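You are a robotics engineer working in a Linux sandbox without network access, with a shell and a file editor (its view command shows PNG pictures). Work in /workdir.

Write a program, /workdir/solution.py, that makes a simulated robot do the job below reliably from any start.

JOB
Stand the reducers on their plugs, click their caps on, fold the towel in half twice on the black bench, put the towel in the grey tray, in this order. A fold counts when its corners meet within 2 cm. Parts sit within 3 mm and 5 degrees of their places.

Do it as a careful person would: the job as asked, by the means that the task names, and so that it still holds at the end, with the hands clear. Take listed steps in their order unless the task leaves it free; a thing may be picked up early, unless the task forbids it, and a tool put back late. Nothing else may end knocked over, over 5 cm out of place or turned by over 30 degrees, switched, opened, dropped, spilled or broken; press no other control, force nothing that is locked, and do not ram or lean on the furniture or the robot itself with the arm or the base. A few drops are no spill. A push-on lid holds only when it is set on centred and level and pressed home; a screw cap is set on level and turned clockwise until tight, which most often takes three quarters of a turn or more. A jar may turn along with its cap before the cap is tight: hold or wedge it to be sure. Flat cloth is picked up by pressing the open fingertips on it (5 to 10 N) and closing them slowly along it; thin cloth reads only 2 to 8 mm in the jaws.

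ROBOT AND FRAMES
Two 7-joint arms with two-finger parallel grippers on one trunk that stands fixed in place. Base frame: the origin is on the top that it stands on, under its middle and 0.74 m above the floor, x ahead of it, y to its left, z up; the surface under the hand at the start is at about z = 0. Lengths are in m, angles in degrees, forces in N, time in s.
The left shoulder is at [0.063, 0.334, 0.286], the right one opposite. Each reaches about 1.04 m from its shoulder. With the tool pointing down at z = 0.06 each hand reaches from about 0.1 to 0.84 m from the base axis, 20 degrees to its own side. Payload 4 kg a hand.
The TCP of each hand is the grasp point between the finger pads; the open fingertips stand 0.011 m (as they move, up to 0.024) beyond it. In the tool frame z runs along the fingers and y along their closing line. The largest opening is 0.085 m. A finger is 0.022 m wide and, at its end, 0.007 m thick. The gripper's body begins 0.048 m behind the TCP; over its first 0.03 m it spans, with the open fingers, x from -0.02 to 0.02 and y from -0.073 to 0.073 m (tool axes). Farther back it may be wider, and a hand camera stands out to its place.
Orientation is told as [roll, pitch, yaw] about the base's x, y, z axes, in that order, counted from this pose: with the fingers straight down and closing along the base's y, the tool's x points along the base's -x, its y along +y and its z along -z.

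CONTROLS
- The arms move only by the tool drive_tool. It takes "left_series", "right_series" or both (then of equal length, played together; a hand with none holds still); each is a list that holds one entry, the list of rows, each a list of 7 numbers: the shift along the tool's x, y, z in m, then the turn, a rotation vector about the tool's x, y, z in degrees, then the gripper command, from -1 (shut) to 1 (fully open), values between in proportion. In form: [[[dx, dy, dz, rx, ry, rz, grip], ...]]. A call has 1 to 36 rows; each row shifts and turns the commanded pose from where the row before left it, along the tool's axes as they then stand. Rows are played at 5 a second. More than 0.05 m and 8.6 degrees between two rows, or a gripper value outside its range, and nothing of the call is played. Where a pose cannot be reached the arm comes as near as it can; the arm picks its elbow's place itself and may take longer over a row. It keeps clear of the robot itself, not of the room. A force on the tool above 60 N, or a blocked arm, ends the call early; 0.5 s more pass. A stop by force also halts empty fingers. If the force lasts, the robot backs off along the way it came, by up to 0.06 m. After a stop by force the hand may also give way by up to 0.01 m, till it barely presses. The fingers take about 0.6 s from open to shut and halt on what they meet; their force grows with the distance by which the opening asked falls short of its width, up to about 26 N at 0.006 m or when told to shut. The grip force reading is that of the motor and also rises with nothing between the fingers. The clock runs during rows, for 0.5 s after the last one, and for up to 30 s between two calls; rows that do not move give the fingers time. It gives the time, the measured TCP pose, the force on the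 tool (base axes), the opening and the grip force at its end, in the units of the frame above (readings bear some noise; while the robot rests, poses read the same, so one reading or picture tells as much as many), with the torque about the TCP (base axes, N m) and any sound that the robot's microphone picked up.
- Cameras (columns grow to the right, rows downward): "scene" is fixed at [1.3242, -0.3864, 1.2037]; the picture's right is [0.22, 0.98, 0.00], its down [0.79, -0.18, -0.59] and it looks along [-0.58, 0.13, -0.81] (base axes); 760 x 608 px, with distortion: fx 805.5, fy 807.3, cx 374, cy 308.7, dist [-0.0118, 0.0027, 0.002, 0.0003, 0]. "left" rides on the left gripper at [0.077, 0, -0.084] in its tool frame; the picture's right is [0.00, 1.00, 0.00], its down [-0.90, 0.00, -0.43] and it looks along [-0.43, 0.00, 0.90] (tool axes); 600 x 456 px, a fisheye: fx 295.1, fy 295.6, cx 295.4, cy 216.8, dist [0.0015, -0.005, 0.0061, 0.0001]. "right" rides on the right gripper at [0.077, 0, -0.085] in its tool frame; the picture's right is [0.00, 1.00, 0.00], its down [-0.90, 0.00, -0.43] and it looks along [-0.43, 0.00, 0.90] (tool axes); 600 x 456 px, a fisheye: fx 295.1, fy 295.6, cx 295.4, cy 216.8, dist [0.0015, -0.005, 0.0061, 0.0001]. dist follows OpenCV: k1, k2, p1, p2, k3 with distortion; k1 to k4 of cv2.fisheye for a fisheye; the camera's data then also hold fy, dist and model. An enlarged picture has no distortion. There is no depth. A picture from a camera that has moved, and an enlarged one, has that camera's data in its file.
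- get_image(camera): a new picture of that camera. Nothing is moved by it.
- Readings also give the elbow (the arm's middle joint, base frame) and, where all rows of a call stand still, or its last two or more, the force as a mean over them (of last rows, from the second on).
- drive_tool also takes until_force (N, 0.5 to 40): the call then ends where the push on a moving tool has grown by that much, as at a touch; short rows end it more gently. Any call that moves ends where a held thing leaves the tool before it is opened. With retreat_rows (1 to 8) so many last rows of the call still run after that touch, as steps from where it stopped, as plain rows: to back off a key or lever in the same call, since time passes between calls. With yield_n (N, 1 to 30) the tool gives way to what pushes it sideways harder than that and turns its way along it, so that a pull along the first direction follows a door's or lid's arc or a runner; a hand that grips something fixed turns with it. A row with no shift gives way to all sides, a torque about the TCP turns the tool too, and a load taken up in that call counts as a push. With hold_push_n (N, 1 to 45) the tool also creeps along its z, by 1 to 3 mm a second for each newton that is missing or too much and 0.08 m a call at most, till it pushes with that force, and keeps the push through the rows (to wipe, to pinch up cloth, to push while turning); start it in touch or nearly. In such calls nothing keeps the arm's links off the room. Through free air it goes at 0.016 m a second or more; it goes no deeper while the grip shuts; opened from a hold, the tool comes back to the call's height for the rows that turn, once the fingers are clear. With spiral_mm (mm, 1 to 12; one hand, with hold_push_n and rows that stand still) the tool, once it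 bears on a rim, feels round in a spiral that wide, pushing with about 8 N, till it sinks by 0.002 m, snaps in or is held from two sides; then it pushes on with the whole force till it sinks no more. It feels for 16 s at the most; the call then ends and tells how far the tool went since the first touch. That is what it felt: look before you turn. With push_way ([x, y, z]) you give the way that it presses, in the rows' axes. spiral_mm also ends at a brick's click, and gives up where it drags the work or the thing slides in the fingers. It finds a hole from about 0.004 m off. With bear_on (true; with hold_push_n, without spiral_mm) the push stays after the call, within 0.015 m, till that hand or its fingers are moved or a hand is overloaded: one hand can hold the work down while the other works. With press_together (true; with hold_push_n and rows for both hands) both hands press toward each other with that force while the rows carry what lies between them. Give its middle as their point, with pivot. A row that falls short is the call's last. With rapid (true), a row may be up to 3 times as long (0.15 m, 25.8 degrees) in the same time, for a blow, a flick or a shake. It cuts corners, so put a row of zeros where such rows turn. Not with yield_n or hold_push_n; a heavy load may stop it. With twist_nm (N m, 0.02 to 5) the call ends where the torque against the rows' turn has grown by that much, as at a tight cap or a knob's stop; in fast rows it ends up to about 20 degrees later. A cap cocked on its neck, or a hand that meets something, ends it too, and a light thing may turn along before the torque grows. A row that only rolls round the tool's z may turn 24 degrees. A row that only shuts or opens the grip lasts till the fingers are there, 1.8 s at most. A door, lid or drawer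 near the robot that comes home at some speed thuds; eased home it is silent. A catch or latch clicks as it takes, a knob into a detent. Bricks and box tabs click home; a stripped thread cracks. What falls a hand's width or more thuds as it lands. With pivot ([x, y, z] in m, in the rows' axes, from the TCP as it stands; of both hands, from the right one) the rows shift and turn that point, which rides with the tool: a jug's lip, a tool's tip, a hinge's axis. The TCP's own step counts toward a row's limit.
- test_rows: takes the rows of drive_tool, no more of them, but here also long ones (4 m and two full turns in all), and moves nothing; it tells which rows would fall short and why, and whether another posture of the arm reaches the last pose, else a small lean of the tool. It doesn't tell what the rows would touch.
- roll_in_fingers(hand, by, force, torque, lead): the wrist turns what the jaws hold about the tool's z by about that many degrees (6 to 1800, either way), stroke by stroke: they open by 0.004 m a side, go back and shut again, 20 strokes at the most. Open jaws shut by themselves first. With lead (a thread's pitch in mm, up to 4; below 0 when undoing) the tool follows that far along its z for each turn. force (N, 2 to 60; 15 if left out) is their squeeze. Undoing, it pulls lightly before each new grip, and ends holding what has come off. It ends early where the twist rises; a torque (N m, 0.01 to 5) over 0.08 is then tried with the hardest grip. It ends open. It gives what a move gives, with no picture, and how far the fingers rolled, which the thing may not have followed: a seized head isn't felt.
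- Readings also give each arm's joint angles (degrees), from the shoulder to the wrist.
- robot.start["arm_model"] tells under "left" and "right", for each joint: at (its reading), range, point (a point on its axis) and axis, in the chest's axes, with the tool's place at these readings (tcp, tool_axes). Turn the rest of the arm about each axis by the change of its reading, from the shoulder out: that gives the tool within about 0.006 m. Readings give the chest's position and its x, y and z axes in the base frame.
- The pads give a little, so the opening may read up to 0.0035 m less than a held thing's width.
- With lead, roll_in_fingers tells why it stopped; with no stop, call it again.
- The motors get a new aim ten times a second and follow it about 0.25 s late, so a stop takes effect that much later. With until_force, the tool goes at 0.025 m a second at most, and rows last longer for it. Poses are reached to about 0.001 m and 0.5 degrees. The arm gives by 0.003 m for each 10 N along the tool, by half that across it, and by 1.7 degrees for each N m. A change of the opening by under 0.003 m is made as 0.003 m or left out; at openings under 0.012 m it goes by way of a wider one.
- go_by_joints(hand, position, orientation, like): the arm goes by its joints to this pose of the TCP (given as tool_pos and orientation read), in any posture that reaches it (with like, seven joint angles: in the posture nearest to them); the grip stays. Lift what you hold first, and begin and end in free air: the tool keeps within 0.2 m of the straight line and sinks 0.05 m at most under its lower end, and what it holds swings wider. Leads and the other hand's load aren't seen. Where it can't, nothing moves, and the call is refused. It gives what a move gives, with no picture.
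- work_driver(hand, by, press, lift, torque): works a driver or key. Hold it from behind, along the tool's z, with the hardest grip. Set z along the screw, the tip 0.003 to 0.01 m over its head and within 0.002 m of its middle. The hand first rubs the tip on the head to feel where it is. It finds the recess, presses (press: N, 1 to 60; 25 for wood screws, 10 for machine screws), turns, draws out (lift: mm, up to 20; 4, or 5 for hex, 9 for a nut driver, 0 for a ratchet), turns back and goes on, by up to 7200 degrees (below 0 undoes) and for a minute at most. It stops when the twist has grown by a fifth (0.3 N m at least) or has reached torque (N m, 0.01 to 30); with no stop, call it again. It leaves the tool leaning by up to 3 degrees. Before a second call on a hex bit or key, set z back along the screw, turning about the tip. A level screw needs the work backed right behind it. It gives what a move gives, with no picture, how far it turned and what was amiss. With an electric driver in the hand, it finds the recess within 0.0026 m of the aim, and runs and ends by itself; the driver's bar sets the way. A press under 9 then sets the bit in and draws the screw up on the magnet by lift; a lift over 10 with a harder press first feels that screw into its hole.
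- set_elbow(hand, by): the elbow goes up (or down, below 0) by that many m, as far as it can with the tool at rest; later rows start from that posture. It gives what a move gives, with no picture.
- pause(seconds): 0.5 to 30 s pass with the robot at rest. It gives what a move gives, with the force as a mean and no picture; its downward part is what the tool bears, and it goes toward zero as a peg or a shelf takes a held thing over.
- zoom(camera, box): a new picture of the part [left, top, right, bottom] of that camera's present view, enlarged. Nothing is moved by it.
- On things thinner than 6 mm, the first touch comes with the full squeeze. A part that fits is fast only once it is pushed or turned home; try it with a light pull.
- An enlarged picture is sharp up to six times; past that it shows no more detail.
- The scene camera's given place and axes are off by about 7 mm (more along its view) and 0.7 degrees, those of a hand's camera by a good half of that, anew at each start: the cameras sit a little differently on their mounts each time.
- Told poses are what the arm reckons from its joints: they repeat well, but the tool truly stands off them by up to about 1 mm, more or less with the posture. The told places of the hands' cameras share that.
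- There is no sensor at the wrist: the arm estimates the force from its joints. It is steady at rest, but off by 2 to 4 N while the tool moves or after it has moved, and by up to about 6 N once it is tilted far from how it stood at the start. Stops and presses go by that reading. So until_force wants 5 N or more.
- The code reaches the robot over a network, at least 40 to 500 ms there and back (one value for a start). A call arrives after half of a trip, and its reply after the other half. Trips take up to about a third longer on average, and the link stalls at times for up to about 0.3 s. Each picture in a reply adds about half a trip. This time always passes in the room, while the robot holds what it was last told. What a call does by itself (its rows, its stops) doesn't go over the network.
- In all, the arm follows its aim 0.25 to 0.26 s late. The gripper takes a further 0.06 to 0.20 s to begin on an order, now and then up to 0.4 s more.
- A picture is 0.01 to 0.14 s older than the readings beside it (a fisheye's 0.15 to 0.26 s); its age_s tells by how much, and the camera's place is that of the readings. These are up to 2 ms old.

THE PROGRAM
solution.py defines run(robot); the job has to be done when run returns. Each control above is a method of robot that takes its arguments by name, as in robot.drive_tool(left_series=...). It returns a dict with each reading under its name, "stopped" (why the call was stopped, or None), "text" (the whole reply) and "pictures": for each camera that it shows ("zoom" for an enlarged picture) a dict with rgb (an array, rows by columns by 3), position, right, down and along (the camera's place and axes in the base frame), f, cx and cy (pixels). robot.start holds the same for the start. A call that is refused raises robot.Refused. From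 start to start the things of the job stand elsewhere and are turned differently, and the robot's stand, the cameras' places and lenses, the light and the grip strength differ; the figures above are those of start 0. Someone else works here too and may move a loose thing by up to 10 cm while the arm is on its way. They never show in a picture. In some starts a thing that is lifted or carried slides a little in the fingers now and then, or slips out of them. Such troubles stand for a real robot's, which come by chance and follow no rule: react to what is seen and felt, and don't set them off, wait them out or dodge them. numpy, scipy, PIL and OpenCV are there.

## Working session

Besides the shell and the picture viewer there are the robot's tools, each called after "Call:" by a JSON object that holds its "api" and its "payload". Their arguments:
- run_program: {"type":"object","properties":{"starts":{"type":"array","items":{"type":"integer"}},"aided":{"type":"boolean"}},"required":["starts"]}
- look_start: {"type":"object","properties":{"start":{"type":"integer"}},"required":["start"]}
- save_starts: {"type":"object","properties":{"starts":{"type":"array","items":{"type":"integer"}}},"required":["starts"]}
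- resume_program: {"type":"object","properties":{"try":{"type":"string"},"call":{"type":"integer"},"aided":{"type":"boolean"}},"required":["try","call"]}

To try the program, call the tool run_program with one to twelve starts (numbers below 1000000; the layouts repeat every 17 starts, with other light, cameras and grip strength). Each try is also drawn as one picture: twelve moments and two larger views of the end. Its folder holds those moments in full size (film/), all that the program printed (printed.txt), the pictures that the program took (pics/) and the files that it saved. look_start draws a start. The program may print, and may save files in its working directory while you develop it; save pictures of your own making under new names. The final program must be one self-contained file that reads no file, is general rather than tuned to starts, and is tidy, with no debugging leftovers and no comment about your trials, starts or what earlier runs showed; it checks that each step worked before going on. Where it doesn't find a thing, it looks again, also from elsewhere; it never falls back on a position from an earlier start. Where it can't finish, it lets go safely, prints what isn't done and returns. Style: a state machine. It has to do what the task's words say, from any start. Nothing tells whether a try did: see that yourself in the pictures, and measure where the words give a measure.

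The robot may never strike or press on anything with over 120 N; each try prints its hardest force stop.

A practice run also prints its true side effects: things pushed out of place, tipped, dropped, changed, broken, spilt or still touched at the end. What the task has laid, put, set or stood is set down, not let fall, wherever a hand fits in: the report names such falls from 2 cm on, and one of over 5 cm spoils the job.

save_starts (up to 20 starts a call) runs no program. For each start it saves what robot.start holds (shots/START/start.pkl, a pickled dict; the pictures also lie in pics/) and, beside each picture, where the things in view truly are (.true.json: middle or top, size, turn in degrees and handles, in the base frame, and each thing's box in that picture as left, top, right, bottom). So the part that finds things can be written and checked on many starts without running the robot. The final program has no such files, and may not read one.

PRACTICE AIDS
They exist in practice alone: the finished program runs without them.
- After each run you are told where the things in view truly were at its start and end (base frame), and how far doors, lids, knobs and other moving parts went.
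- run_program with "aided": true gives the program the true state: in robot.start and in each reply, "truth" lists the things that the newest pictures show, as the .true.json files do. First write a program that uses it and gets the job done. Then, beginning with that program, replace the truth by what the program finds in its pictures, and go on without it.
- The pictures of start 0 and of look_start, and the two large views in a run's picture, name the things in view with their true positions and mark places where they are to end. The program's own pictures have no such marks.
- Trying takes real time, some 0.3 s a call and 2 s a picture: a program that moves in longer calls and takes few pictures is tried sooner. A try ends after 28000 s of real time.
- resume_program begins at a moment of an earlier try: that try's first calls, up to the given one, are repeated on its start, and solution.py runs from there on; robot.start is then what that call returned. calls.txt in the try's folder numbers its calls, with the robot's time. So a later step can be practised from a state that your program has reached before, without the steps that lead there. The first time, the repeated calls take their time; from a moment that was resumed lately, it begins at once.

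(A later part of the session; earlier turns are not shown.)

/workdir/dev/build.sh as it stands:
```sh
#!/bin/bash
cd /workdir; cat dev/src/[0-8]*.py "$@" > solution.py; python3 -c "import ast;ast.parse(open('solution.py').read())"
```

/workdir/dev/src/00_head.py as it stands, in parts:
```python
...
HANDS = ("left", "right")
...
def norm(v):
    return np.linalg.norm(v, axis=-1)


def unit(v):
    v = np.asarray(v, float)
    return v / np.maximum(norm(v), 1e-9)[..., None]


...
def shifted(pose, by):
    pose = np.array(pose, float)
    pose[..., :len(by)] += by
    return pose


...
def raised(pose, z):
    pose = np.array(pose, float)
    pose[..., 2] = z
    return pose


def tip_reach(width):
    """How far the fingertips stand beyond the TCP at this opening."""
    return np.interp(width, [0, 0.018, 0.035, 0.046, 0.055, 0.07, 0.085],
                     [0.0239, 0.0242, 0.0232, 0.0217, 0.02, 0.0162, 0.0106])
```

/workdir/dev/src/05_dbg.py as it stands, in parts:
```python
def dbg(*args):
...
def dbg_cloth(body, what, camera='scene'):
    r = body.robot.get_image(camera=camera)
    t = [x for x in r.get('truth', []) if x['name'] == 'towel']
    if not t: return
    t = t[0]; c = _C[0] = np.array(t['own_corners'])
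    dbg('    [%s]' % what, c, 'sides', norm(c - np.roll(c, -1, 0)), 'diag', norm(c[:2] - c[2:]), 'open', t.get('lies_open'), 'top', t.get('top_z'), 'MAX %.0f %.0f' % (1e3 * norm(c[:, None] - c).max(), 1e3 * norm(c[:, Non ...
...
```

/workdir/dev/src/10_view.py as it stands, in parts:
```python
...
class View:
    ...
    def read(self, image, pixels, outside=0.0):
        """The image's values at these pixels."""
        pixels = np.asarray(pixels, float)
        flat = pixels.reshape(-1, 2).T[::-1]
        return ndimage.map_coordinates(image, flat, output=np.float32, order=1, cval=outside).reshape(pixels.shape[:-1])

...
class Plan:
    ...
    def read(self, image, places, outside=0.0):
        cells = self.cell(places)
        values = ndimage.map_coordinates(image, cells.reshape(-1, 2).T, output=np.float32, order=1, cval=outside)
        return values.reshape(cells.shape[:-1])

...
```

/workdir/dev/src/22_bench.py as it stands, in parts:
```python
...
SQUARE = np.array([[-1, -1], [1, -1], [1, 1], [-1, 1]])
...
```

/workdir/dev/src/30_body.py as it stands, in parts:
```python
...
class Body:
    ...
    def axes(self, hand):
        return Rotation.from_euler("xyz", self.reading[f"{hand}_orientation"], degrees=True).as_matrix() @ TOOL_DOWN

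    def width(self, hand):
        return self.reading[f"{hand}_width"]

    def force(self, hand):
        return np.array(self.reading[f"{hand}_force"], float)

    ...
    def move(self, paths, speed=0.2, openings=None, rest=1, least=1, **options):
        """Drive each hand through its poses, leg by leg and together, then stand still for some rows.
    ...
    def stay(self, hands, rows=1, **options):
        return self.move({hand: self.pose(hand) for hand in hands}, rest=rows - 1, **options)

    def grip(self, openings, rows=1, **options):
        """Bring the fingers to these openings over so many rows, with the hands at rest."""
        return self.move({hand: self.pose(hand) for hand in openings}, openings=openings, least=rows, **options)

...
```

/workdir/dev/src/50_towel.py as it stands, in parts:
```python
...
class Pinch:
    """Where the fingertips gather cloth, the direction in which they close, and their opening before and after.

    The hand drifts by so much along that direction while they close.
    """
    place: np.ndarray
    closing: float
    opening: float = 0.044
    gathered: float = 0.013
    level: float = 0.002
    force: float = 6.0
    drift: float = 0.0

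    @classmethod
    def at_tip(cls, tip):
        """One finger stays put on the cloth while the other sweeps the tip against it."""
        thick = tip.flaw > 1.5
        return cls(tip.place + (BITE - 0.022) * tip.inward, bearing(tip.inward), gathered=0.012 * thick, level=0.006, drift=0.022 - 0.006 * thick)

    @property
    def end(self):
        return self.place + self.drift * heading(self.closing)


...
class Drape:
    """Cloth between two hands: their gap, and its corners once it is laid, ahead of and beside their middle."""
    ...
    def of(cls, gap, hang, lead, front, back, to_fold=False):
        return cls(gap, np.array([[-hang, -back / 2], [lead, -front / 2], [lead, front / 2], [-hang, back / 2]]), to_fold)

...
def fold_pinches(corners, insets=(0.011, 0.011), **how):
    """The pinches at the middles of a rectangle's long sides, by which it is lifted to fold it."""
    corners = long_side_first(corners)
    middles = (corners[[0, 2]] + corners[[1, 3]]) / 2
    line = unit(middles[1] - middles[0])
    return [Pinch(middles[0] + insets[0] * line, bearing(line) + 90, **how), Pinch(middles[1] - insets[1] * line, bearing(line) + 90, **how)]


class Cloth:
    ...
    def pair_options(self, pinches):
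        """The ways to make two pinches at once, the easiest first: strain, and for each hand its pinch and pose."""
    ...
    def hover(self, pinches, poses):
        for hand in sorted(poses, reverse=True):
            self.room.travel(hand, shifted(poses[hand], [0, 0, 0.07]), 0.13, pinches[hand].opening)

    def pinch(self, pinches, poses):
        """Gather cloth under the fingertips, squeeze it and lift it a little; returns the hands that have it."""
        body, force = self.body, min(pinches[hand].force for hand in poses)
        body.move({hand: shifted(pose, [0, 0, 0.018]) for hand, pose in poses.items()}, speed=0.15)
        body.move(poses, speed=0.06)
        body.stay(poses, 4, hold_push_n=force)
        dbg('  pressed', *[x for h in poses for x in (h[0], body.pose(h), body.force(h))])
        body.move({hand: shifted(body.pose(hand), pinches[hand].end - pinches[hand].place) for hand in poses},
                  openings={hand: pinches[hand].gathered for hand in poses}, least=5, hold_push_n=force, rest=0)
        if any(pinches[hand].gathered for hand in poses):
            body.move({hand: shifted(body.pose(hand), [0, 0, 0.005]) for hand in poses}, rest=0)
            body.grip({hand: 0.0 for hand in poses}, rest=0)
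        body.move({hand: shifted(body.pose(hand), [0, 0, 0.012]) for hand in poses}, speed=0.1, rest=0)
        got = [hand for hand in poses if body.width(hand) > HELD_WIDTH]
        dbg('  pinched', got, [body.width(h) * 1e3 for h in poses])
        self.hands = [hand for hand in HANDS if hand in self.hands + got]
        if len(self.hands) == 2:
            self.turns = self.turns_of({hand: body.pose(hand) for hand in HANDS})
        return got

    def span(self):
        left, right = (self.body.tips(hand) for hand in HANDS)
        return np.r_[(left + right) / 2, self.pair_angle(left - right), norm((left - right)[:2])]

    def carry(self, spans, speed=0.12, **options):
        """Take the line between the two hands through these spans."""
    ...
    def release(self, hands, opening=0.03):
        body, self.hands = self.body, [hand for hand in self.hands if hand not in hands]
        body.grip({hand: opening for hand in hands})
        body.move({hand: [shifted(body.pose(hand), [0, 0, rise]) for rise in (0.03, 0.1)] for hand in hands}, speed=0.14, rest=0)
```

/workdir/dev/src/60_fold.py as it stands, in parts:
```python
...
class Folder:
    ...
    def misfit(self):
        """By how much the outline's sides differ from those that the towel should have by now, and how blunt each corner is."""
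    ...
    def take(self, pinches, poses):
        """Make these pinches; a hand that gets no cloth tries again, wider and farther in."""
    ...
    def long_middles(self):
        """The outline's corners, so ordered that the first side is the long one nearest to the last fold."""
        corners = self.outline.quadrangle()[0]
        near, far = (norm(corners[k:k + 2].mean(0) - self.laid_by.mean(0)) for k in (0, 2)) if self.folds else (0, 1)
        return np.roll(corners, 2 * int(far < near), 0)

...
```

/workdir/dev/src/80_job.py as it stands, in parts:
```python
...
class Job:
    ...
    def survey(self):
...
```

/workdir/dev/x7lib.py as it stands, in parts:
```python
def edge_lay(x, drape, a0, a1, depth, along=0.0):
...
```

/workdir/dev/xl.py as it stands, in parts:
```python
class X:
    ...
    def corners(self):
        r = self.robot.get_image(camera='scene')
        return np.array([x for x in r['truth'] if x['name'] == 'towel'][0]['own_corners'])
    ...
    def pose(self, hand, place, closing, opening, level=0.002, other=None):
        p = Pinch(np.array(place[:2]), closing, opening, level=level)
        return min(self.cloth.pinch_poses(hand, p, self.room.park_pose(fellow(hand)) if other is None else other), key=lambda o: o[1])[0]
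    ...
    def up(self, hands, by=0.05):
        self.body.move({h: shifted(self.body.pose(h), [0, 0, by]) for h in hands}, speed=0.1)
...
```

View /workdir/view/t.png

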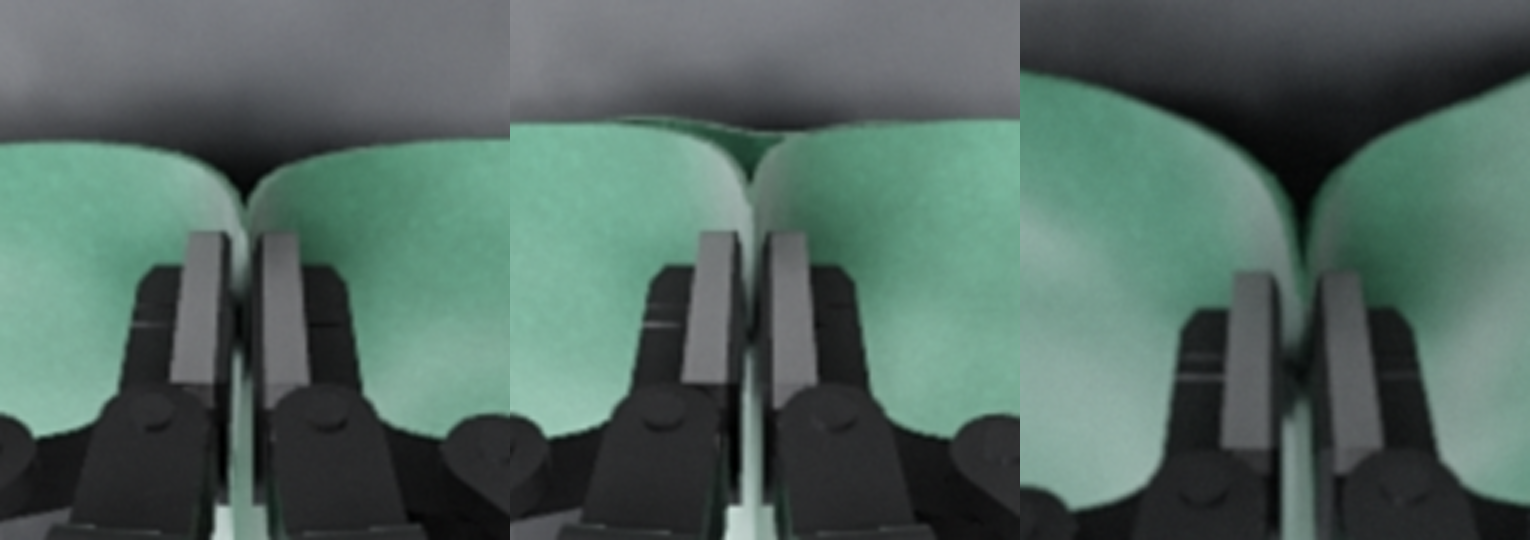

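```bash
cd /workdir; cat > dev/x9.py <<'EOF'
FORCE = 10.0
def run(robot):
    x = X(robot); f = x.f; cloth = x.cloth
    f.folds = 1; f.laid_by = np.array([[0.42, -0.14]]); f.expected = np.array([0.45, -0.06]) + 0.17 * SQUARE
    f.survey(); f.misfit()
    pinches = fold_pinches(f.long_middles(), (0.010, 0.020), opening=OPENING, gathered=0.014, force=FORCE)
    drape = Drape.of(norm(pinches[0].place - pinches[1].place) - SLACK, 0.147 - 0.03, 0.03, 0.196, 0.196)
    strain, shared, poses = cloth.pair_options(pinches)[0]
    f.take(shared, poses)
    s = cloth.span()
    for z in (0.04, 0.08, 0.12, 0.15):
        cloth.carry([np.r_[s[:2], z, s[3], drape.gap]]); dbg_cloth(x.body, 'z', 'left')
    edge_lay(x, drape, -8, -8, 0.17)
    cloth.release(HANDS, 0.04); f.folds = 2
    f.survey(); f.misfit()
OPENING, SLACK = 0.068, 0.003
EOF
./dev/build.sh dev/h0.py dev/xl.py dev/x7lib.py dev/x9.py
```

```text
(no output)
```

Call:
{"api": "resume_program", "payload": {"try": "062_start0", "call": 557, "aided": true}}

```text
start 0: the program ran to its end; ended at 994 s after 35 calls; force stops 0; side effects: none; picture: runs/066_start0/film.png
truly, at the start (base frame, m): large reducer middle [0.805, -0.401, 0.023], turned -83.0 degrees; large reducer middle [0.718, -0.228, 0.023], turned -55.0 degrees; large reducer middle [0.387, -0.254, 0.023], turned -158.0 degrees; small reducer middle [0.684, -0.306, 0.02], turned 96.0 degrees; small reducer middle [0.812, -0.285, 0.02], turned -21.0 degrees; small reducer middle [0.52, 0.029, 0.02], turned -91.0 degrees; red dust cap middle [0.512, -0.146, 0.006], turned -63.0 degrees; red dust cap middle [0.616, -0.102, 0.006], turned 61.0 degrees; red dust cap middle [0.555, -0.222, 0.006], turned 106.0 degrees; yellow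 dust cap middle [0.495, -0.305, 0.006], turned 42.0 degrees; yellow dust cap middle [0.421, 0.016, 0.006], turned 32.0 degrees; yellow dust cap middle [0.446, 0.079, 0.006], turned 170.0 degrees; towel middle [0.345, -0.087, 0.021], its own corners [[0.435, -0.16, 0.01], [0.35, -0.189, 0.001], [0.306, -0.098, 0.023], [0.37, 0.016, 0.001]], 27% lying open; black bench top [0.341, -0.225, 0.0], turned 135.0 degrees; towel tray top [0.153, 0.121, 0.004], turned 139.0 degrees; fittings leaflet middle [0.32, -0.529, 0.133], turned 127.0 degrees
truly, at the end (base frame, m): large reducer middle [0.647, -0.485, 0.035], turned -92.0 degrees; large reducer middle [0.541, -0.379, 0.035], turned -62.0 degrees; large reducer middle [0.594, -0.432, 0.035], turned -153.0 degrees; small reducer middle [0.591, -0.328, 0.032], turned 94.0 degrees; small reducer middle [0.697, -0.435, 0.032], turned -20.0 degrees; small reducer middle [0.644, -0.382, 0.032], turned -94.0 degrees; red dust cap middle [0.594, -0.432, 0.054], turned -67.0 degrees; red dust cap middle [0.647, -0.485, 0.054], turned 61.0 degrees; red dust cap middle [0.541, -0.379, 0.054], turned 122.0 degrees; yellow dust cap middle [0.591, -0.328, 0.049], turned 90.0 degrees; yellow dust cap middle [0.697, -0.435, 0.049], turned 25.0 degrees; yellow dust cap middle [0.644, -0.382, 0.049], turned 135.0 degrees; towel middle [0.489, -0.013, 0.004], its own corners [[0.471, 0.1, 0.001], [0.466, 0.093, 0.012], [0.484, 0.102, 0.008], [0.485, 0.1, 0.007]], 26% lying open; black bench top [0.341, -0.225, 0.0], turned 135.0 degrees; towel tray top [0.153, 0.121, 0.004], turned 139.0 degrees; grey tray middle [0.153, 0.121, 0.013], turned 139.0 degrees
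```

```bash
cd /workdir; cut -c1-170 runs/066_start0/dbg.txt | grep -v -E "stroke|outline|unmoved|smoothed" | tail -n +4
```

```text
  pressed l [0.465 0.019 0.019 254.8 0.000 -0.100] [-1.4 2.3 9.6] r [0.421 -0.144 0.018 74.7 -0.600 0.100] [-1.0 1.2 11.1]
  pinched [left right] [5.1 4.5]
    [pinch] [[0.349 0.069 0.007] [0.570 0.019 0.006] [0.589 0.003 0.001] [0.351 0.068 0.001]] sides [0.227 0.025 0.247 0.006] diag [0.249 0.224] open 0.440 top 0.036 MAX 
    [pinch] [[0.349 0.069 0.007] [0.571 0.019 0.006] [0.589 0.003 0.001] [0.351 0.068 0.001]] sides [0.228 0.025 0.247 0.006] diag [0.249 0.225] open 0.440 top 0.036 MAX 
  carried [0.442 -0.062 0.041 75.0 0.166] miss [0.049 -0.023 0.500 -0.131 -0.342] [5.1 4.5] None
    [z] [[0.357 0.067 0.004] [0.560 0.025 0.005] [0.579 0.009 0.001] [0.359 0.066 0.001]] sides [0.207 0.025 0.227 0.004] diag [0.229 0.205] open 0.410 top 0.060 MAX 229 
  carried [0.442 -0.063 0.080 75.2 0.167] miss [-0.001 -0.129 -0.200 0.041 0.366] [5.1 4.5] None
    [z] [[0.388 0.061 0.002] [0.529 0.033 0.001] [0.548 0.018 0.001] [0.390 0.060 0.001]] sides [0.144 0.024 0.163 0.002] diag [0.166 0.142] open 0.310 top 0.099 MAX 166 
  carried [0.442 -0.063 0.120 75.1 0.166] miss [0.499 -0.229 0.100 -0.012 -0.214] [5.1 4.5] None
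    [z] [[0.436 0.049 0.002] [0.495 0.043 0.020] [0.504 0.030 0.001] [0.445 0.043 0.001]] sides [0.062 0.025 0.060 0.011] diag [0.071 0.053] open 0.170 top 0.139 MAX 71 7
  carried [0.442 -0.062 0.150 75.1 0.167] miss [0.000 0.157 -0.250 -0.040 0.251] [5.1 4.5] None
    [z] [[0.463 0.040 0.026] [0.504 0.033 0.049] [0.473 0.035 0.020] [0.472 0.032 0.024]] sides [0.048 0.042 0.005 0.012] diag [0.013 0.041] open 0.090 top 0.169 MAX 48 4
  carried [0.635 0.075 0.147 127.3 0.167] miss [0.238 0.073 -0.378 0.238 0.110] [4.8 4.8] None
    [hang] [[0.565 0.157 0.024] [0.599 0.182 0.046] [0.579 0.164 0.018] [0.581 0.159 0.023]] sides [0.048 0.039 0.007 0.016] diag [0.017 0.037] open 0.090 top 0.167 MAX 4
  carried [0.456 -0.061 0.009 127.4 0.166] miss [-0.573 -0.972 1.0 0.325 -0.428] [3.9 4.8] None
    [laid] [[0.471 0.100 0.002] [0.465 0.092 0.012] [0.483 0.102 0.009] [0.484 0.100 0.007]] sides [0.014 0.021 0.003 0.014] diag [0.014 0.021] open 0.240 top 0.028 MAX 2
    [survey] [[0.471 0.100 0.001] [0.466 0.093 0.012] [0.484 0.102 0.008] [0.485 0.100 0.007]] sides [0.014 0.021 0.002 0.015] diag [0.015 0.021] open 0.260 top 0.024 MAX
  shape 2 sides [7.2 3.6 -7.2 5.6] skew -12.0 stray 3.7 blunt [6.8 14.0 -5.1 4.1] [[0.614 -0.042] [0.482 0.116] [0.373 0.006] [0.493 -0.142]]
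```

```bash
cd /workdir; cat > dev/x10.py <<'EOF'

def trial(x, shared, poses, hands, force, opening, rows, gathered=0.014):
    b = x.body
    P = {h: raised(poses[h], tip_reach(opening) + 0.002) for h in hands}
    c0 = x.corners(); along = unit(c0[1, :2] - c0[0, :2])
    b.move({h: [shifted(P[h], [0, 0, 0.018])] for h in P}, openings={h: opening for h in P}, speed=0.15)
    b.move(P, speed=0.06)
    b.stay(P, 4, hold_push_n=force)
    f0 = [(b.force(h)[2], b.pose(h)[5], (np.array(b.reading[h + '_wrist_torque']) @ b.axes(h))[0]) for h in P]
    b.grip({h: gathered for h in P}, rows=rows, hold_push_n=force, rest=0)
    c1 = x.corners()
    b.grip({h: opening + 0.003 for h in P}, rows=5, hold_push_n=10.0, rest=0)
    x.up(P, 0.018)
    dbg(hands, 'force', force, f0, 'opening', opening, 'rows', rows, 'from', norm(c0[[0, 2]] - c0[[1, 3]]) * 1e3, 'moved', ((c1 - c0)[:, :2] @ along * 1e3).round().astype(int))

def run(robot):
    x = X(robot); c = x.corners()
    k = np.array([[0.274, -0.115], [0.559, -0.194], [0.616, 0.001], [0.323, 0.075]])
    pinches = fold_pinches(k, (0.010, 0.020), opening=0.052)
    strain, shared, poses = x.cloth.pair_options(pinches)[0]
    x.cloth.hover(shared, poses)
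    for t in TRIALS: trial(x, shared, poses, *t)
TRIALS = [(HANDS, 20.0, 0.052, 5), (HANDS, 6.0, 0.052, 5), (['left'], 6.0, 0.052, 5), (HANDS, 10.0, 0.052, 15), (HANDS, 10.0, 0.052, 2), (['left'], 14.0, 0.052, 5), (HANDS, 14.0, 0.06, 5), (HANDS, 3.0, 0.052, 5)]
EOF
./dev/build.sh dev/h0.py dev/xl.py dev/x10.py
```

```text
(no output)
```

Call:
{"api": "resume_program", "payload": {"try": "062_start0", "call": 557, "aided": true}}

```text
start 0: the program ran to its end; ended at 1036 s after 68 calls; force stops 0; side effects: none; picture: runs/067_start0/film.png
truly, at the start (base frame, m): large reducer middle [0.805, -0.401, 0.023], turned -83.0 degrees; large reducer middle [0.718, -0.228, 0.023], turned -55.0 degrees; large reducer middle [0.387, -0.254, 0.023], turned -158.0 degrees; small reducer middle [0.684, -0.306, 0.02], turned 96.0 degrees; small reducer middle [0.812, -0.285, 0.02], turned -21.0 degrees; small reducer middle [0.52, 0.029, 0.02], turned -91.0 degrees; red dust cap middle [0.512, -0.146, 0.006], turned -63.0 degrees; red dust cap middle [0.616, -0.102, 0.006], turned 61.0 degrees; red dust cap middle [0.555, -0.222, 0.006], turned 106.0 degrees; yellow dust cap middle [0.495, -0.305, 0.006], turned 42.0 degrees; yellow dust cap middle [0.421, 0.016, 0.006], turned 32.0 degrees; yellow dust cap middle [0.446, 0.079, 0.006], turned 170.0 degrees; towel middle [0.345, -0.087, 0.021], its own corners [[0.435, -0.16, 0.01], [0.35, -0.189, 0.001], [0.306, -0.098, 0.023], [0.37, 0.016, 0.001]], 27% lying open; black bench top [0.341, -0.225, 0.0], turned 135.0 degrees; towel tray top [0.153, 0.121, 0.004], turned 139.0 degrees; fittings leaflet middle [0.32, -0.529, 0.133], turned 127.0 degrees
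truly, at the end (base frame, m): large reducer middle [0.647, -0.485, 0.035], turned -92.0 degrees; large reducer middle [0.541, -0.379, 0.035], turned -62.0 degrees; large reducer middle [0.594, -0.432, 0.035], turned -153.0 degrees; small reducer middle [0.591, -0.328, 0.032], turned 94.0 degrees; small reducer middle [0.697, -0.435, 0.032], turned -20.0 degrees; small reducer middle [0.644, -0.382, 0.032], turned -94.0 degrees; red dust cap middle [0.594, -0.432, 0.054], turned -67.0 degrees; red dust cap middle [0.647, -0.485, 0.054], turned 61.0 degrees; red dust cap middle [0.541, -0.379, 0.054], turned 122.0 degrees; yellow dust cap middle [0.591, -0.328, 0.049], turned 90.0 degrees; yellow dust cap middle [0.697, -0.435, 0.049], turned 25.0 degrees; yellow dust cap middle [0.644, -0.382, 0.049], turned 135.0 degrees; towel middle [0.454, -0.048, 0.002], its own corners [[0.347, 0.084, 0.007], [0.611, 0.001, 0.007], [0.621, -0.009, 0.001], [0.353, 0.084, 0.001]], 51% lying open; black bench top [0.341, -0.225, 0.0], turned 135.0 degrees; towel tray top [0.153, 0.121, 0.004], turned 139.0 degrees; grey tray middle [0.153, 0.121, 0.013], turned 139.0 degrees
```

```bash
cd /workdir; cut -c1-200 runs/067_start0/dbg.txt
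```

```text
layout 0
[left right] force 20.0 [[19.9 0.200 0.373] [21.1 0.100 -0.349]] opening 0.052 rows 5 from [289.1 290.5] moved [27 -19 -19 23]
[left right] force 6.0 [[5.5 -0.200 -0.013] [7.1 0.000 -0.087]] opening 0.052 rows 5 from [282.0 284.1] moved [18 -18 -12 17]
[left] force 6.0 [[7.2 0.000 0.193]] opening 0.052 rows 5 from [280.2 288.5] moved [19 -20 -15 19]
[left right] force 10.0 [[10.0 0.100 0.066] [9.0 -0.200 -0.055]] opening 0.052 rows 15 from [274.2 285.0] moved [19 -12 -15 19]
[left right] force 10.0 [[10.5 0.100 -0.015] [8.7 0.100 -0.136]] opening 0.052 rows 2 from [279.8 286.5] moved [20 -16 -15 19]
[left] force 14.0 [[12.5 -0.500 -0.163]] opening 0.052 rows 5 from [280.1 286.5] moved [28 -20 -18 28]
[left right] force 14.0 [[13.2 0.100 0.241] [14.8 -0.300 -0.387]] opening 0.060 rows 5 from [274.7 281.1] moved [24 -18 -17 25]
[left right] force 3.0 [[2.2 0.100 0.194] [3.4 0.300 -0.088]] opening 0.052 rows 5 from [278.1 284.6] moved [21 -19 -18 21]
```

```bash
cd /workdir; cat > dev/x9.py <<'EOF'
def run(robot):
    x = X(robot); f = x.f; cloth = x.cloth
    f.folds = 1; f.laid_by = np.array([[0.42, -0.14]]); f.expected = np.array([0.45, -0.06]) + 0.17 * SQUARE
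    f.survey(); f.misfit()
    pinches = fold_pinches(f.long_middles(), (0.010, 0.020), opening=OPENING, gathered=GATHERED, force=FORCE)
    drape = Drape.of(norm(pinches[0].place - pinches[1].place) - SLACK, 0.147 - 0.026, 0.026, 0.196, 0.196)
    strain, shared, poses = cloth.pair_options(pinches)[0]
    f.take(shared, poses)
    edge_lay(x, drape, -8, -8, 0.17)
    cloth.release(HANDS, 0.04); f.folds = 2
    f.survey(); f.misfit()
OPENING, GATHERED, SLACK, FORCE = 0.062, 0.022, 0.002, 9.0
EOF
./dev/build.sh dev/h0.py dev/xl.py dev/x7lib.py dev/x9.py
```

```text
(no output)
```

Call:
{"api": "resume_program", "payload": {"try": "062_start0", "call": 557, "aided": true}}

```text
start 0: the program ran to its end; ended at 990 s after 27 calls; force stops 0; side effects: none; picture: runs/068_start0/film.png
truly, at the start (base frame, m): large reducer middle [0.805, -0.401, 0.023], turned -83.0 degrees; large reducer middle [0.718, -0.228, 0.023], turned -55.0 degrees; large reducer middle [0.387, -0.254, 0.023], turned -158.0 degrees; small reducer middle [0.684, -0.306, 0.02], turned 96.0 degrees; small reducer middle [0.812, -0.285, 0.02], turned -21.0 degrees; small reducer middle [0.52, 0.029, 0.02], turned -91.0 degrees; red dust cap middle [0.512, -0.146, 0.006], turned -63.0 degrees; red dust cap middle [0.616, -0.102, 0.006], turned 61.0 degrees; red dust cap middle [0.555, -0.222, 0.006], turned 106.0 degrees; yellow dust cap middle [0.495, -0.305, 0.006], turned 42.0 degrees; yellow dust cap middle [0.421, 0.016, 0.006], turned 32.0 degrees; yellow dust cap middle [0.446, 0.079, 0.006], turned 170.0 degrees; towel middle [0.345, -0.087, 0.021], its own corners [[0.435, -0.16, 0.01], [0.35, -0.189, 0.001], [0.306, -0.098, 0.023], [0.37, 0.016, 0.001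]], 27% lying open; black bench top [0.341, -0.225, 0.0], turned 135.0 degrees; towel tray top [0.153, 0.121, 0.004], turned 139.0 degrees; fittings leaflet middle [0.32, -0.529, 0.133], turned 127.0 degrees
truly, at the end (base frame, m): large reducer middle [0.647, -0.485, 0.035], turned -92.0 degrees; large reducer middle [0.541, -0.379, 0.035], turned -62.0 degrees; large reducer middle [0.594, -0.432, 0.035], turned -153.0 degrees; small reducer middle [0.591, -0.328, 0.032], turned 94.0 degrees; small reducer middle [0.697, -0.435, 0.032], turned -20.0 degrees; small reducer middle [0.644, -0.382, 0.032], turned -94.0 degrees; red dust cap middle [0.594, -0.432, 0.054], turned -67.0 degrees; red dust cap middle [0.647, -0.485, 0.054], turned 61.0 degrees; red dust cap middle [0.541, -0.379, 0.054], turned 122.0 degrees; yellow dust cap middle [0.591, -0.328, 0.049], turned 90.0 degrees; yellow dust cap middle [0.697, -0.435, 0.049], turned 25.0 degrees; yellow dust cap middle [0.644, -0.382, 0.049], turned 135.0 degrees; towel middle [0.492, -0.019, 0.004], its own corners [[0.491, 0.087, 0.001], [0.47, 0.097, 0.006], [0.491, 0.1, 0.001], [0.499, 0.089, 0.005]], 28% lying open; black bench top [0.341, -0.225, 0.0], turned 135.0 degrees; towel tray top [0.153, 0.121, 0.004], turned 139.0 degrees; grey tray middle [0.153, 0.121, 0.013], turned 139.0 degrees
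```

```bash
cd /workdir; cut -c1-190 runs/068_start0/dbg.txt | grep -v -E "stroke|outline|unmoved|smoothed" | tail -n +4
```

```text
  pressed l [0.466 0.019 0.021 254.7 -0.400 -0.100] [0.100 3.8 9.9] r [0.421 -0.143 0.020 74.5 -0.500 0.100] [1.4 1.2 9.5]
  pinched [left right] [5.1 3.9]
    [pinch] [[0.344 0.052 0.010] [0.573 0.020 0.005] [0.586 0.004 0.001] [0.346 0.055 0.001]] sides [0.231 0.021 0.245 0.010] diag [0.247 0.230] open 0.430 top 0.037 MAX 247 247
    [pinch] [[0.344 0.052 0.010] [0.573 0.020 0.005] [0.586 0.004 0.001] [0.346 0.055 0.001]] sides [0.231 0.021 0.245 0.010] diag [0.247 0.230] open 0.430 top 0.036 MAX 247 247
  carried [0.636 0.075 0.152 127.0 0.167] miss [0.297 0.139 0.529 -0.062 -0.402] [4.8 3.9] None
    [hang] [[0.581 0.143 0.026] [0.598 0.185 0.050] [0.583 0.161 0.021] [0.594 0.149 0.024]] sides [0.051 0.041 0.017 0.014] diag [0.019 0.045] open 0.080 top 0.169 MAX 51 45
  carried [0.458 -0.060 0.009 126.9 0.166] miss [0.869 -0.269 0.651 -0.169 -0.839] [5.1 3.9] None
    [laid] [[0.492 0.088 0.001] [0.470 0.097 0.006] [0.492 0.100 0.001] [0.500 0.089 0.005]] sides [0.024 0.023 0.014 0.009] diag [0.012 0.031] open 0.260 top 0.028 MAX 31 31
    [survey] [[0.491 0.087 0.001] [0.470 0.097 0.006] [0.491 0.100 0.001] [0.499 0.089 0.005]] sides [0.024 0.022 0.014 0.009] diag [0.013 0.030] open 0.280 top 0.021 MAX 30 30
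  shape 2 sides [-4.1 3.6 26.7 12.1] skew 2.1 stray 7.0 blunt [6.5 4.0 21.6 20.3] [[0.369 0.005] [0.493 -0.144] [0.624 -0.061] [0.488 0.117]]
```

```bash
cd /workdir; ls runs/068_start0/pics | grep png | tr '\n' ' '; python3 - <<'EOF'
import cv2,glob,numpy as np
fs=[sorted(glob.glob('runs/068_start0/pics/*left.png'))[-1], sorted(glob.glob('runs/068_start0/pics/*right.png'))[2]]
ims=[]
for f in fs:
    i=cv2.imread(f)[150:420,60:540].astype(np.float32); g=i[...,0]
    g=cv2.GaussianBlur(g,(0,0),1.0); d=g-cv2.GaussianBlur(g,(0,0),6)
    ims.append(np.hstack([cv2.resize(np.uint8(i),None,fx=1.6,fy=1.6,interpolation=cv2.INTER_CUBIC),cv2.resize(cv2.cvtColor(np.uint8(np.clip(128+14*d,0,255)),cv2.COLOR_GRAY2BGR),None,fx=1.6,fy=1.6)]))
cv2.imwrite('view/t.png',np.vstack(ims))
EOF
```

```text
619_scene.png 621_right.png 622_scene.png 625_left.png 626_right.png 634_left.png 635_right.png 637_scene.png 639_scene.png 644_right.png 645_scene.png 
```

View /workdir/view/t.png

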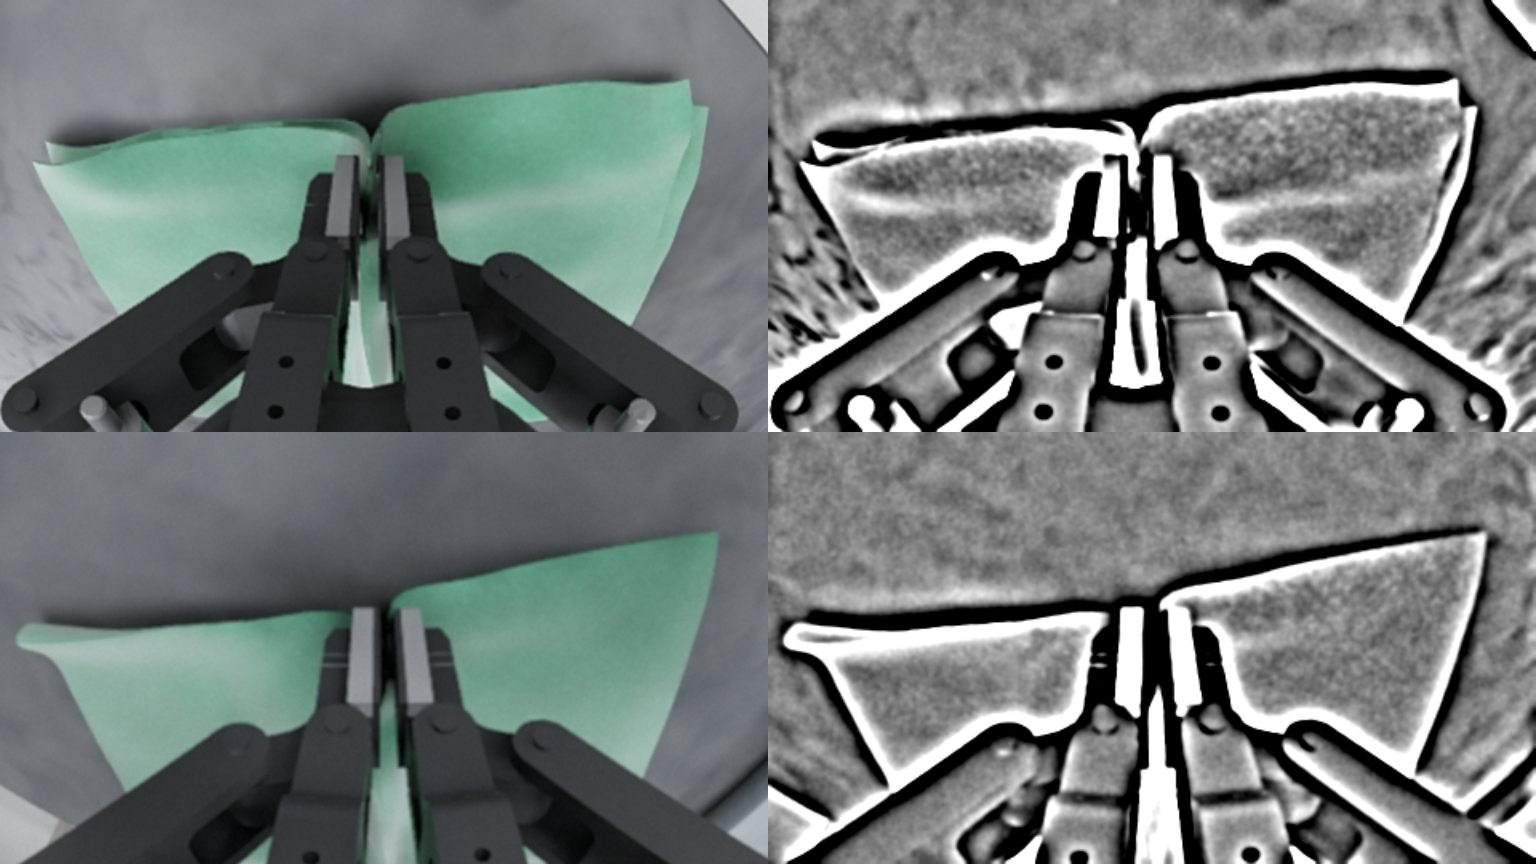

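```bash
cd /workdir; cat > dev/x10.py <<'EOF'

def towel(x): return [t for t in x.robot.get_image(camera='scene')['truth'] if t['name'] == 'towel'][0]
def trial(x, shared, poses, hands, force, opening, steps):
    b = x.body
    P = {h: raised(poses[h], tip_reach(opening) + 0.002) for h in hands}
    c0 = x.corners(); along = unit(c0[1, :2] - c0[0, :2])
    b.move({h: [shifted(P[h], [0, 0, 0.018])] for h in P}, openings={h: opening for h in P}, speed=0.15)
    b.move(P, speed=0.06)
    b.stay(P, 4, hold_push_n=force)
    dbg(hands, 'force', force, 'opening', opening, 'from', norm(c0[[0, 2]] - c0[[1, 3]]) * 1e3)
    for gathered in steps:
        b.grip({h: gathered for h in P}, rows=3, hold_push_n=force, rest=0)
        t = towel(x); c1 = np.array(t['own_corners'])
        dbg('   to', gathered, [b.width(h) * 1e3 for h in P], 'top', t['top_z'] * 1e3, 'moved', ((c1 - c0)[:, :2] @ along * 1e3).round().astype(int), [b.force(h)[2] for h in P])
    b.grip({h: opening + 0.003 for h in P}, rows=5, hold_push_n=10.0, rest=0)
    x.up(P, 0.018)

def run(robot):
    x = X(robot); c = x.corners()
    k = np.array([[0.274, -0.115], [0.559, -0.194], [0.616, 0.001], [0.323, 0.075]])
    pinches = fold_pinches(k, (0.010, 0.020), opening=0.052)
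    strain, shared, poses = x.cloth.pair_options(pinches)[0]
    x.cloth.hover(shared, poses)
    for t in TRIALS: trial(x, shared, poses, *t)
TRIALS = [(HANDS, 8.0, 0.078, (0.06, 0.04, 0.025, 0.016)), (HANDS, 8.0, 0.046, (0.032, 0.02, 0.014)), (HANDS, 8.0, 0.062, (0.045, 0.03, 0.02))]
EOF
./dev/build.sh dev/h0.py dev/xl.py dev/x10.py
```

```text
(no output)
```

Call:
{"api": "resume_program", "payload": {"try": "062_start0", "call": 557, "aided": true}}

```text
start 0: the program ran to its end; ended at 991 s after 42 calls; force stops 0; side effects: none; picture: runs/069_start0/film.png
truly, at the start (base frame, m): large reducer middle [0.805, -0.401, 0.023], turned -83.0 degrees; large reducer middle [0.718, -0.228, 0.023], turned -55.0 degrees; large reducer middle [0.387, -0.254, 0.023], turned -158.0 degrees; small reducer middle [0.684, -0.306, 0.02], turned 96.0 degrees; small reducer middle [0.812, -0.285, 0.02], turned -21.0 degrees; small reducer middle [0.52, 0.029, 0.02], turned -91.0 degrees; red dust cap middle [0.512, -0.146, 0.006], turned -63.0 degrees; red dust cap middle [0.616, -0.102, 0.006], turned 61.0 degrees; red dust cap middle [0.555, -0.222, 0.006], turned 106.0 degrees; yellow dust cap middle [0.495, -0.305, 0.006], turned 42.0 degrees; yellow dust cap middle [0.421, 0.016, 0.006], turned 32.0 degrees; yellow dust cap middle [0.446, 0.079, 0.006], turned 170.0 degrees; towel middle [0.345, -0.087, 0.021], its own corners [[0.435, -0.16, 0.01], [0.35, -0.189, 0.001], [0.306, -0.098, 0.023], [0.37, 0.016, 0.001]], 27% lying open; black bench top [0.341, -0.225, 0.0], turned 135.0 degrees; towel tray top [0.153, 0.121, 0.004], turned 139.0 degrees; fittings leaflet middle [0.32, -0.529, 0.133], turned 127.0 degrees
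truly, at the end (base frame, m): large reducer middle [0.647, -0.485, 0.035], turned -92.0 degrees; large reducer middle [0.541, -0.379, 0.035], turned -62.0 degrees; large reducer middle [0.594, -0.432, 0.035], turned -153.0 degrees; small reducer middle [0.591, -0.328, 0.032], turned 94.0 degrees; small reducer middle [0.697, -0.435, 0.032], turned -20.0 degrees; small reducer middle [0.644, -0.382, 0.032], turned -94.0 degrees; red dust cap middle [0.594, -0.432, 0.054], turned -67.0 degrees; red dust cap middle [0.647, -0.485, 0.054], turned 61.0 degrees; red dust cap middle [0.541, -0.379, 0.054], turned 122.0 degrees; yellow dust cap middle [0.591, -0.328, 0.049], turned 90.0 degrees; yellow dust cap middle [0.697, -0.435, 0.049], turned 25.0 degrees; yellow dust cap middle [0.644, -0.382, 0.049], turned 135.0 degrees; towel middle [0.447, -0.057, 0.002], its own corners [[0.332, 0.069, 0.009], [0.609, -0.009, 0.007], [0.611, -0.011, 0.001], [0.336, 0.069, 0.001]], 51% lying open; black bench top [0.341, -0.225, 0.0], turned 135.0 degrees; towel tray top [0.153, 0.121, 0.004], turned 139.0 degrees; grey tray middle [0.153, 0.121, 0.013], turned 139.0 degrees
```

```bash
cd /workdir; cut -c1-200 runs/069_start0/dbg.txt
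```

```text
layout 0
[left right] force 8.0 opening 0.078 from [289.1 290.5]
   to 0.060 [57.3 58.5] top 26.0 moved [11 -8 -9 10] [13.0 12.2]
   to 0.040 [39.3 38.1] top 29.0 moved [20 -17 -18 19] [9.9 10.5]
   to 0.025 [24.0 24.0] top 31.0 moved [26 -28 -27 25] [9.0 7.2]
   to 0.016 [15.3 15.6] top 37.0 moved [39 -39 -45 38] [9.0 9.4]
[left right] force 8.0 opening 0.046 from [286.3 284.9]
   to 0.032 [31.2 30.3] top 20.0 moved [9 -7 -5 10] [9.2 8.4]
   to 0.020 [18.9 18.9] top 22.0 moved [14 -15 -13 15] [8.4 8.8]
   to 0.014 [13.2 13.2] top 22.0 moved [17 -22 -22 17] [8.9 9.1]
[left right] force 8.0 opening 0.062 from [286.8 283.5]
   to 0.045 [41.7 41.7] top 21.0 moved [9 -9 -7 9] [10.2 10.3]
   to 0.030 [29.1 28.8] top 25.0 moved [15 -15 -14 14] [8.4 6.6]
   to 0.020 [19.2 18.9] top 28.0 moved [21 -20 -19 20] [7.5 6.6]
```

```bash
cd /workdir; python3 - <<'EOF'
p='dev/src/50_towel.py'; s=open(p).read()
s=s.replace("""    drift: float = 0.0

""","""    drift: float = 0.0
    rise: float = 0.005

""")
s=s.replace("least=5, hold_push_n=force, rest=0)","least=max(5, int(max(pinches[hand].opening for hand in poses) / 0.009)), hold_push_n=force, rest=0)")
s=s.replace("shifted(body.pose(hand), [0, 0, 0.005]) for hand in poses}, rest=0)","shifted(body.pose(hand), [0, 0, pinches[hand].rise]) for hand in poses}, rest=0)")
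open(p,'w').write(s)
EOF
sed -i 's/force=FORCE)/force=FORCE, rise=RISE)/; s/^OPENING.*/OPENING, GATHERED, SLACK, FORCE, RISE = 0.081, 0.028, 0.002, 8.0, 0.011/' dev/x9.py; ./dev/build.sh dev/h0.py dev/xl.py dev/x7lib.py dev/x9.py
```

```text
(no output)
```

Call:
{"api": "resume_program", "payload": {"try": "062_start0", "call": 557, "aided": true}}

```text
start 0: the program ran to its end; ended at 991 s after 29 calls; force stops 0; side effects: none; picture: runs/070_start0/film.png
truly, at the start (base frame, m): large reducer middle [0.805, -0.401, 0.023], turned -83.0 degrees; large reducer middle [0.718, -0.228, 0.023], turned -55.0 degrees; large reducer middle [0.387, -0.254, 0.023], turned -158.0 degrees; small reducer middle [0.684, -0.306, 0.02], turned 96.0 degrees; small reducer middle [0.812, -0.285, 0.02], turned -21.0 degrees; small reducer middle [0.52, 0.029, 0.02], turned -91.0 degrees; red dust cap middle [0.512, -0.146, 0.006], turned -63.0 degrees; red dust cap middle [0.616, -0.102, 0.006], turned 61.0 degrees; red dust cap middle [0.555, -0.222, 0.006], turned 106.0 degrees; yellow dust cap middle [0.495, -0.305, 0.006], turned 42.0 degrees; yellow dust cap middle [0.421, 0.016, 0.006], turned 32.0 degrees; yellow dust cap middle [0.446, 0.079, 0.006], turned 170.0 degrees; towel middle [0.345, -0.087, 0.021], its own corners [[0.435, -0.16, 0.01], [0.35, -0.189, 0.001], [0.306, -0.098, 0.023], [0.37, 0.016, 0.001]], 27% lying open; black bench top [0.341, -0.225, 0.0], turned 135.0 degrees; towel tray top [0.153, 0.121, 0.004], turned 139.0 degrees; fittings leaflet middle [0.32, -0.529, 0.133], turned 127.0 degrees
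truly, at the end (base frame, m): large reducer middle [0.647, -0.485, 0.035], turned -92.0 degrees; large reducer middle [0.541, -0.379, 0.035], turned -62.0 degrees; large reducer middle [0.594, -0.432, 0.035], turned -153.0 degrees; small reducer middle [0.591, -0.328, 0.032], turned 94.0 degrees; small reducer middle [0.697, -0.435, 0.032], turned -20.0 degrees; small reducer middle [0.644, -0.382, 0.032], turned -94.0 degrees; red dust cap middle [0.594, -0.432, 0.054], turned -67.0 degrees; red dust cap middle [0.647, -0.485, 0.054], turned 61.0 degrees; red dust cap middle [0.541, -0.379, 0.054], turned 122.0 degrees; yellow dust cap middle [0.591, -0.328, 0.049], turned 90.0 degrees; yellow dust cap middle [0.697, -0.435, 0.049], turned 25.0 degrees; yellow dust cap middle [0.644, -0.382, 0.049], turned 135.0 degrees; towel middle [0.516, -0.027, 0.007], its own corners [[0.477, 0.083, 0.001], [0.499, 0.094, 0.001], [0.626, 0.05, 0.016], [0.587, 0.058, 0.008]], 31% lying open; black bench top [0.341, -0.225, 0.0], turned 135.0 degrees; towel tray top [0.153, 0.121, 0.004], turned 139.0 degrees
```

```bash
cd /workdir; cut -c1-190 runs/070_start0/dbg.txt | grep -v -E "stroke|outline|unmoved|smoothed" | tail -n +4
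```

```text
  pressed l [0.465 0.019 0.015 254.8 0.200 -0.100] [-1.0 1.6 8.5] r [0.421 -0.144 0.014 74.9 -0.300 0.200] [-0.200 0.200 11.9]
  pinched [left right] [13.5 4.8]
    [pinch] [[0.358 0.056 0.008] [0.591 -0.004 0.008] [0.603 -0.013 0.001] [0.359 0.056 0.001]] sides [0.241 0.017 0.254 0.007] diag [0.255 0.240] open 0.430 top 0.043 MAX 255 255
    [pinch] [[0.358 0.056 0.008] [0.591 -0.004 0.008] [0.603 -0.013 0.001] [0.359 0.056 0.001]] sides [0.241 0.017 0.254 0.007] diag [0.255 0.240] open 0.430 top 0.044 MAX 255 255
  carried [0.636 0.075 0.151 126.6 0.167] miss [0.434 -0.042 0.275 -0.530 -0.268] [13.5 4.8] None
    [hang] [[0.572 0.141 0.038] [0.589 0.158 0.019] [0.668 0.049 -0.061] [0.634 0.050 -0.032]] sides [0.031 0.157 0.045 0.130] diag [0.166 0.128] open 0.110 top 0.171 MAX 166 135
  carried [0.458 -0.060 0.010 128.0 0.166] miss [1.0 0.120 2.2 0.886 -1.5] [9.9 5.1] None
    [laid] [[0.476 0.083 0.001] [0.498 0.094 0.001] [0.627 0.051 0.016] [0.589 0.059 0.008]] sides [0.025 0.137 0.040 0.116] diag [0.155 0.098] open 0.280 top 0.030 MAX 155 154
    [survey] [[0.477 0.083 0.001] [0.499 0.094 0.001] [0.626 0.050 0.016] [0.587 0.058 0.008]] sides [0.025 0.135 0.041 0.113] diag [0.153 0.095] open 0.310 top 0.027 MAX 153 153
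  shape 2 sides [2.2 -37.7 24.1 112.4] skew 32.0 stray 32.1 blunt [33.2 1.4 2.8 27.0] [[0.665 0.038] [0.469 0.079] [0.380 0.009] [0.508 -0.173]]
```

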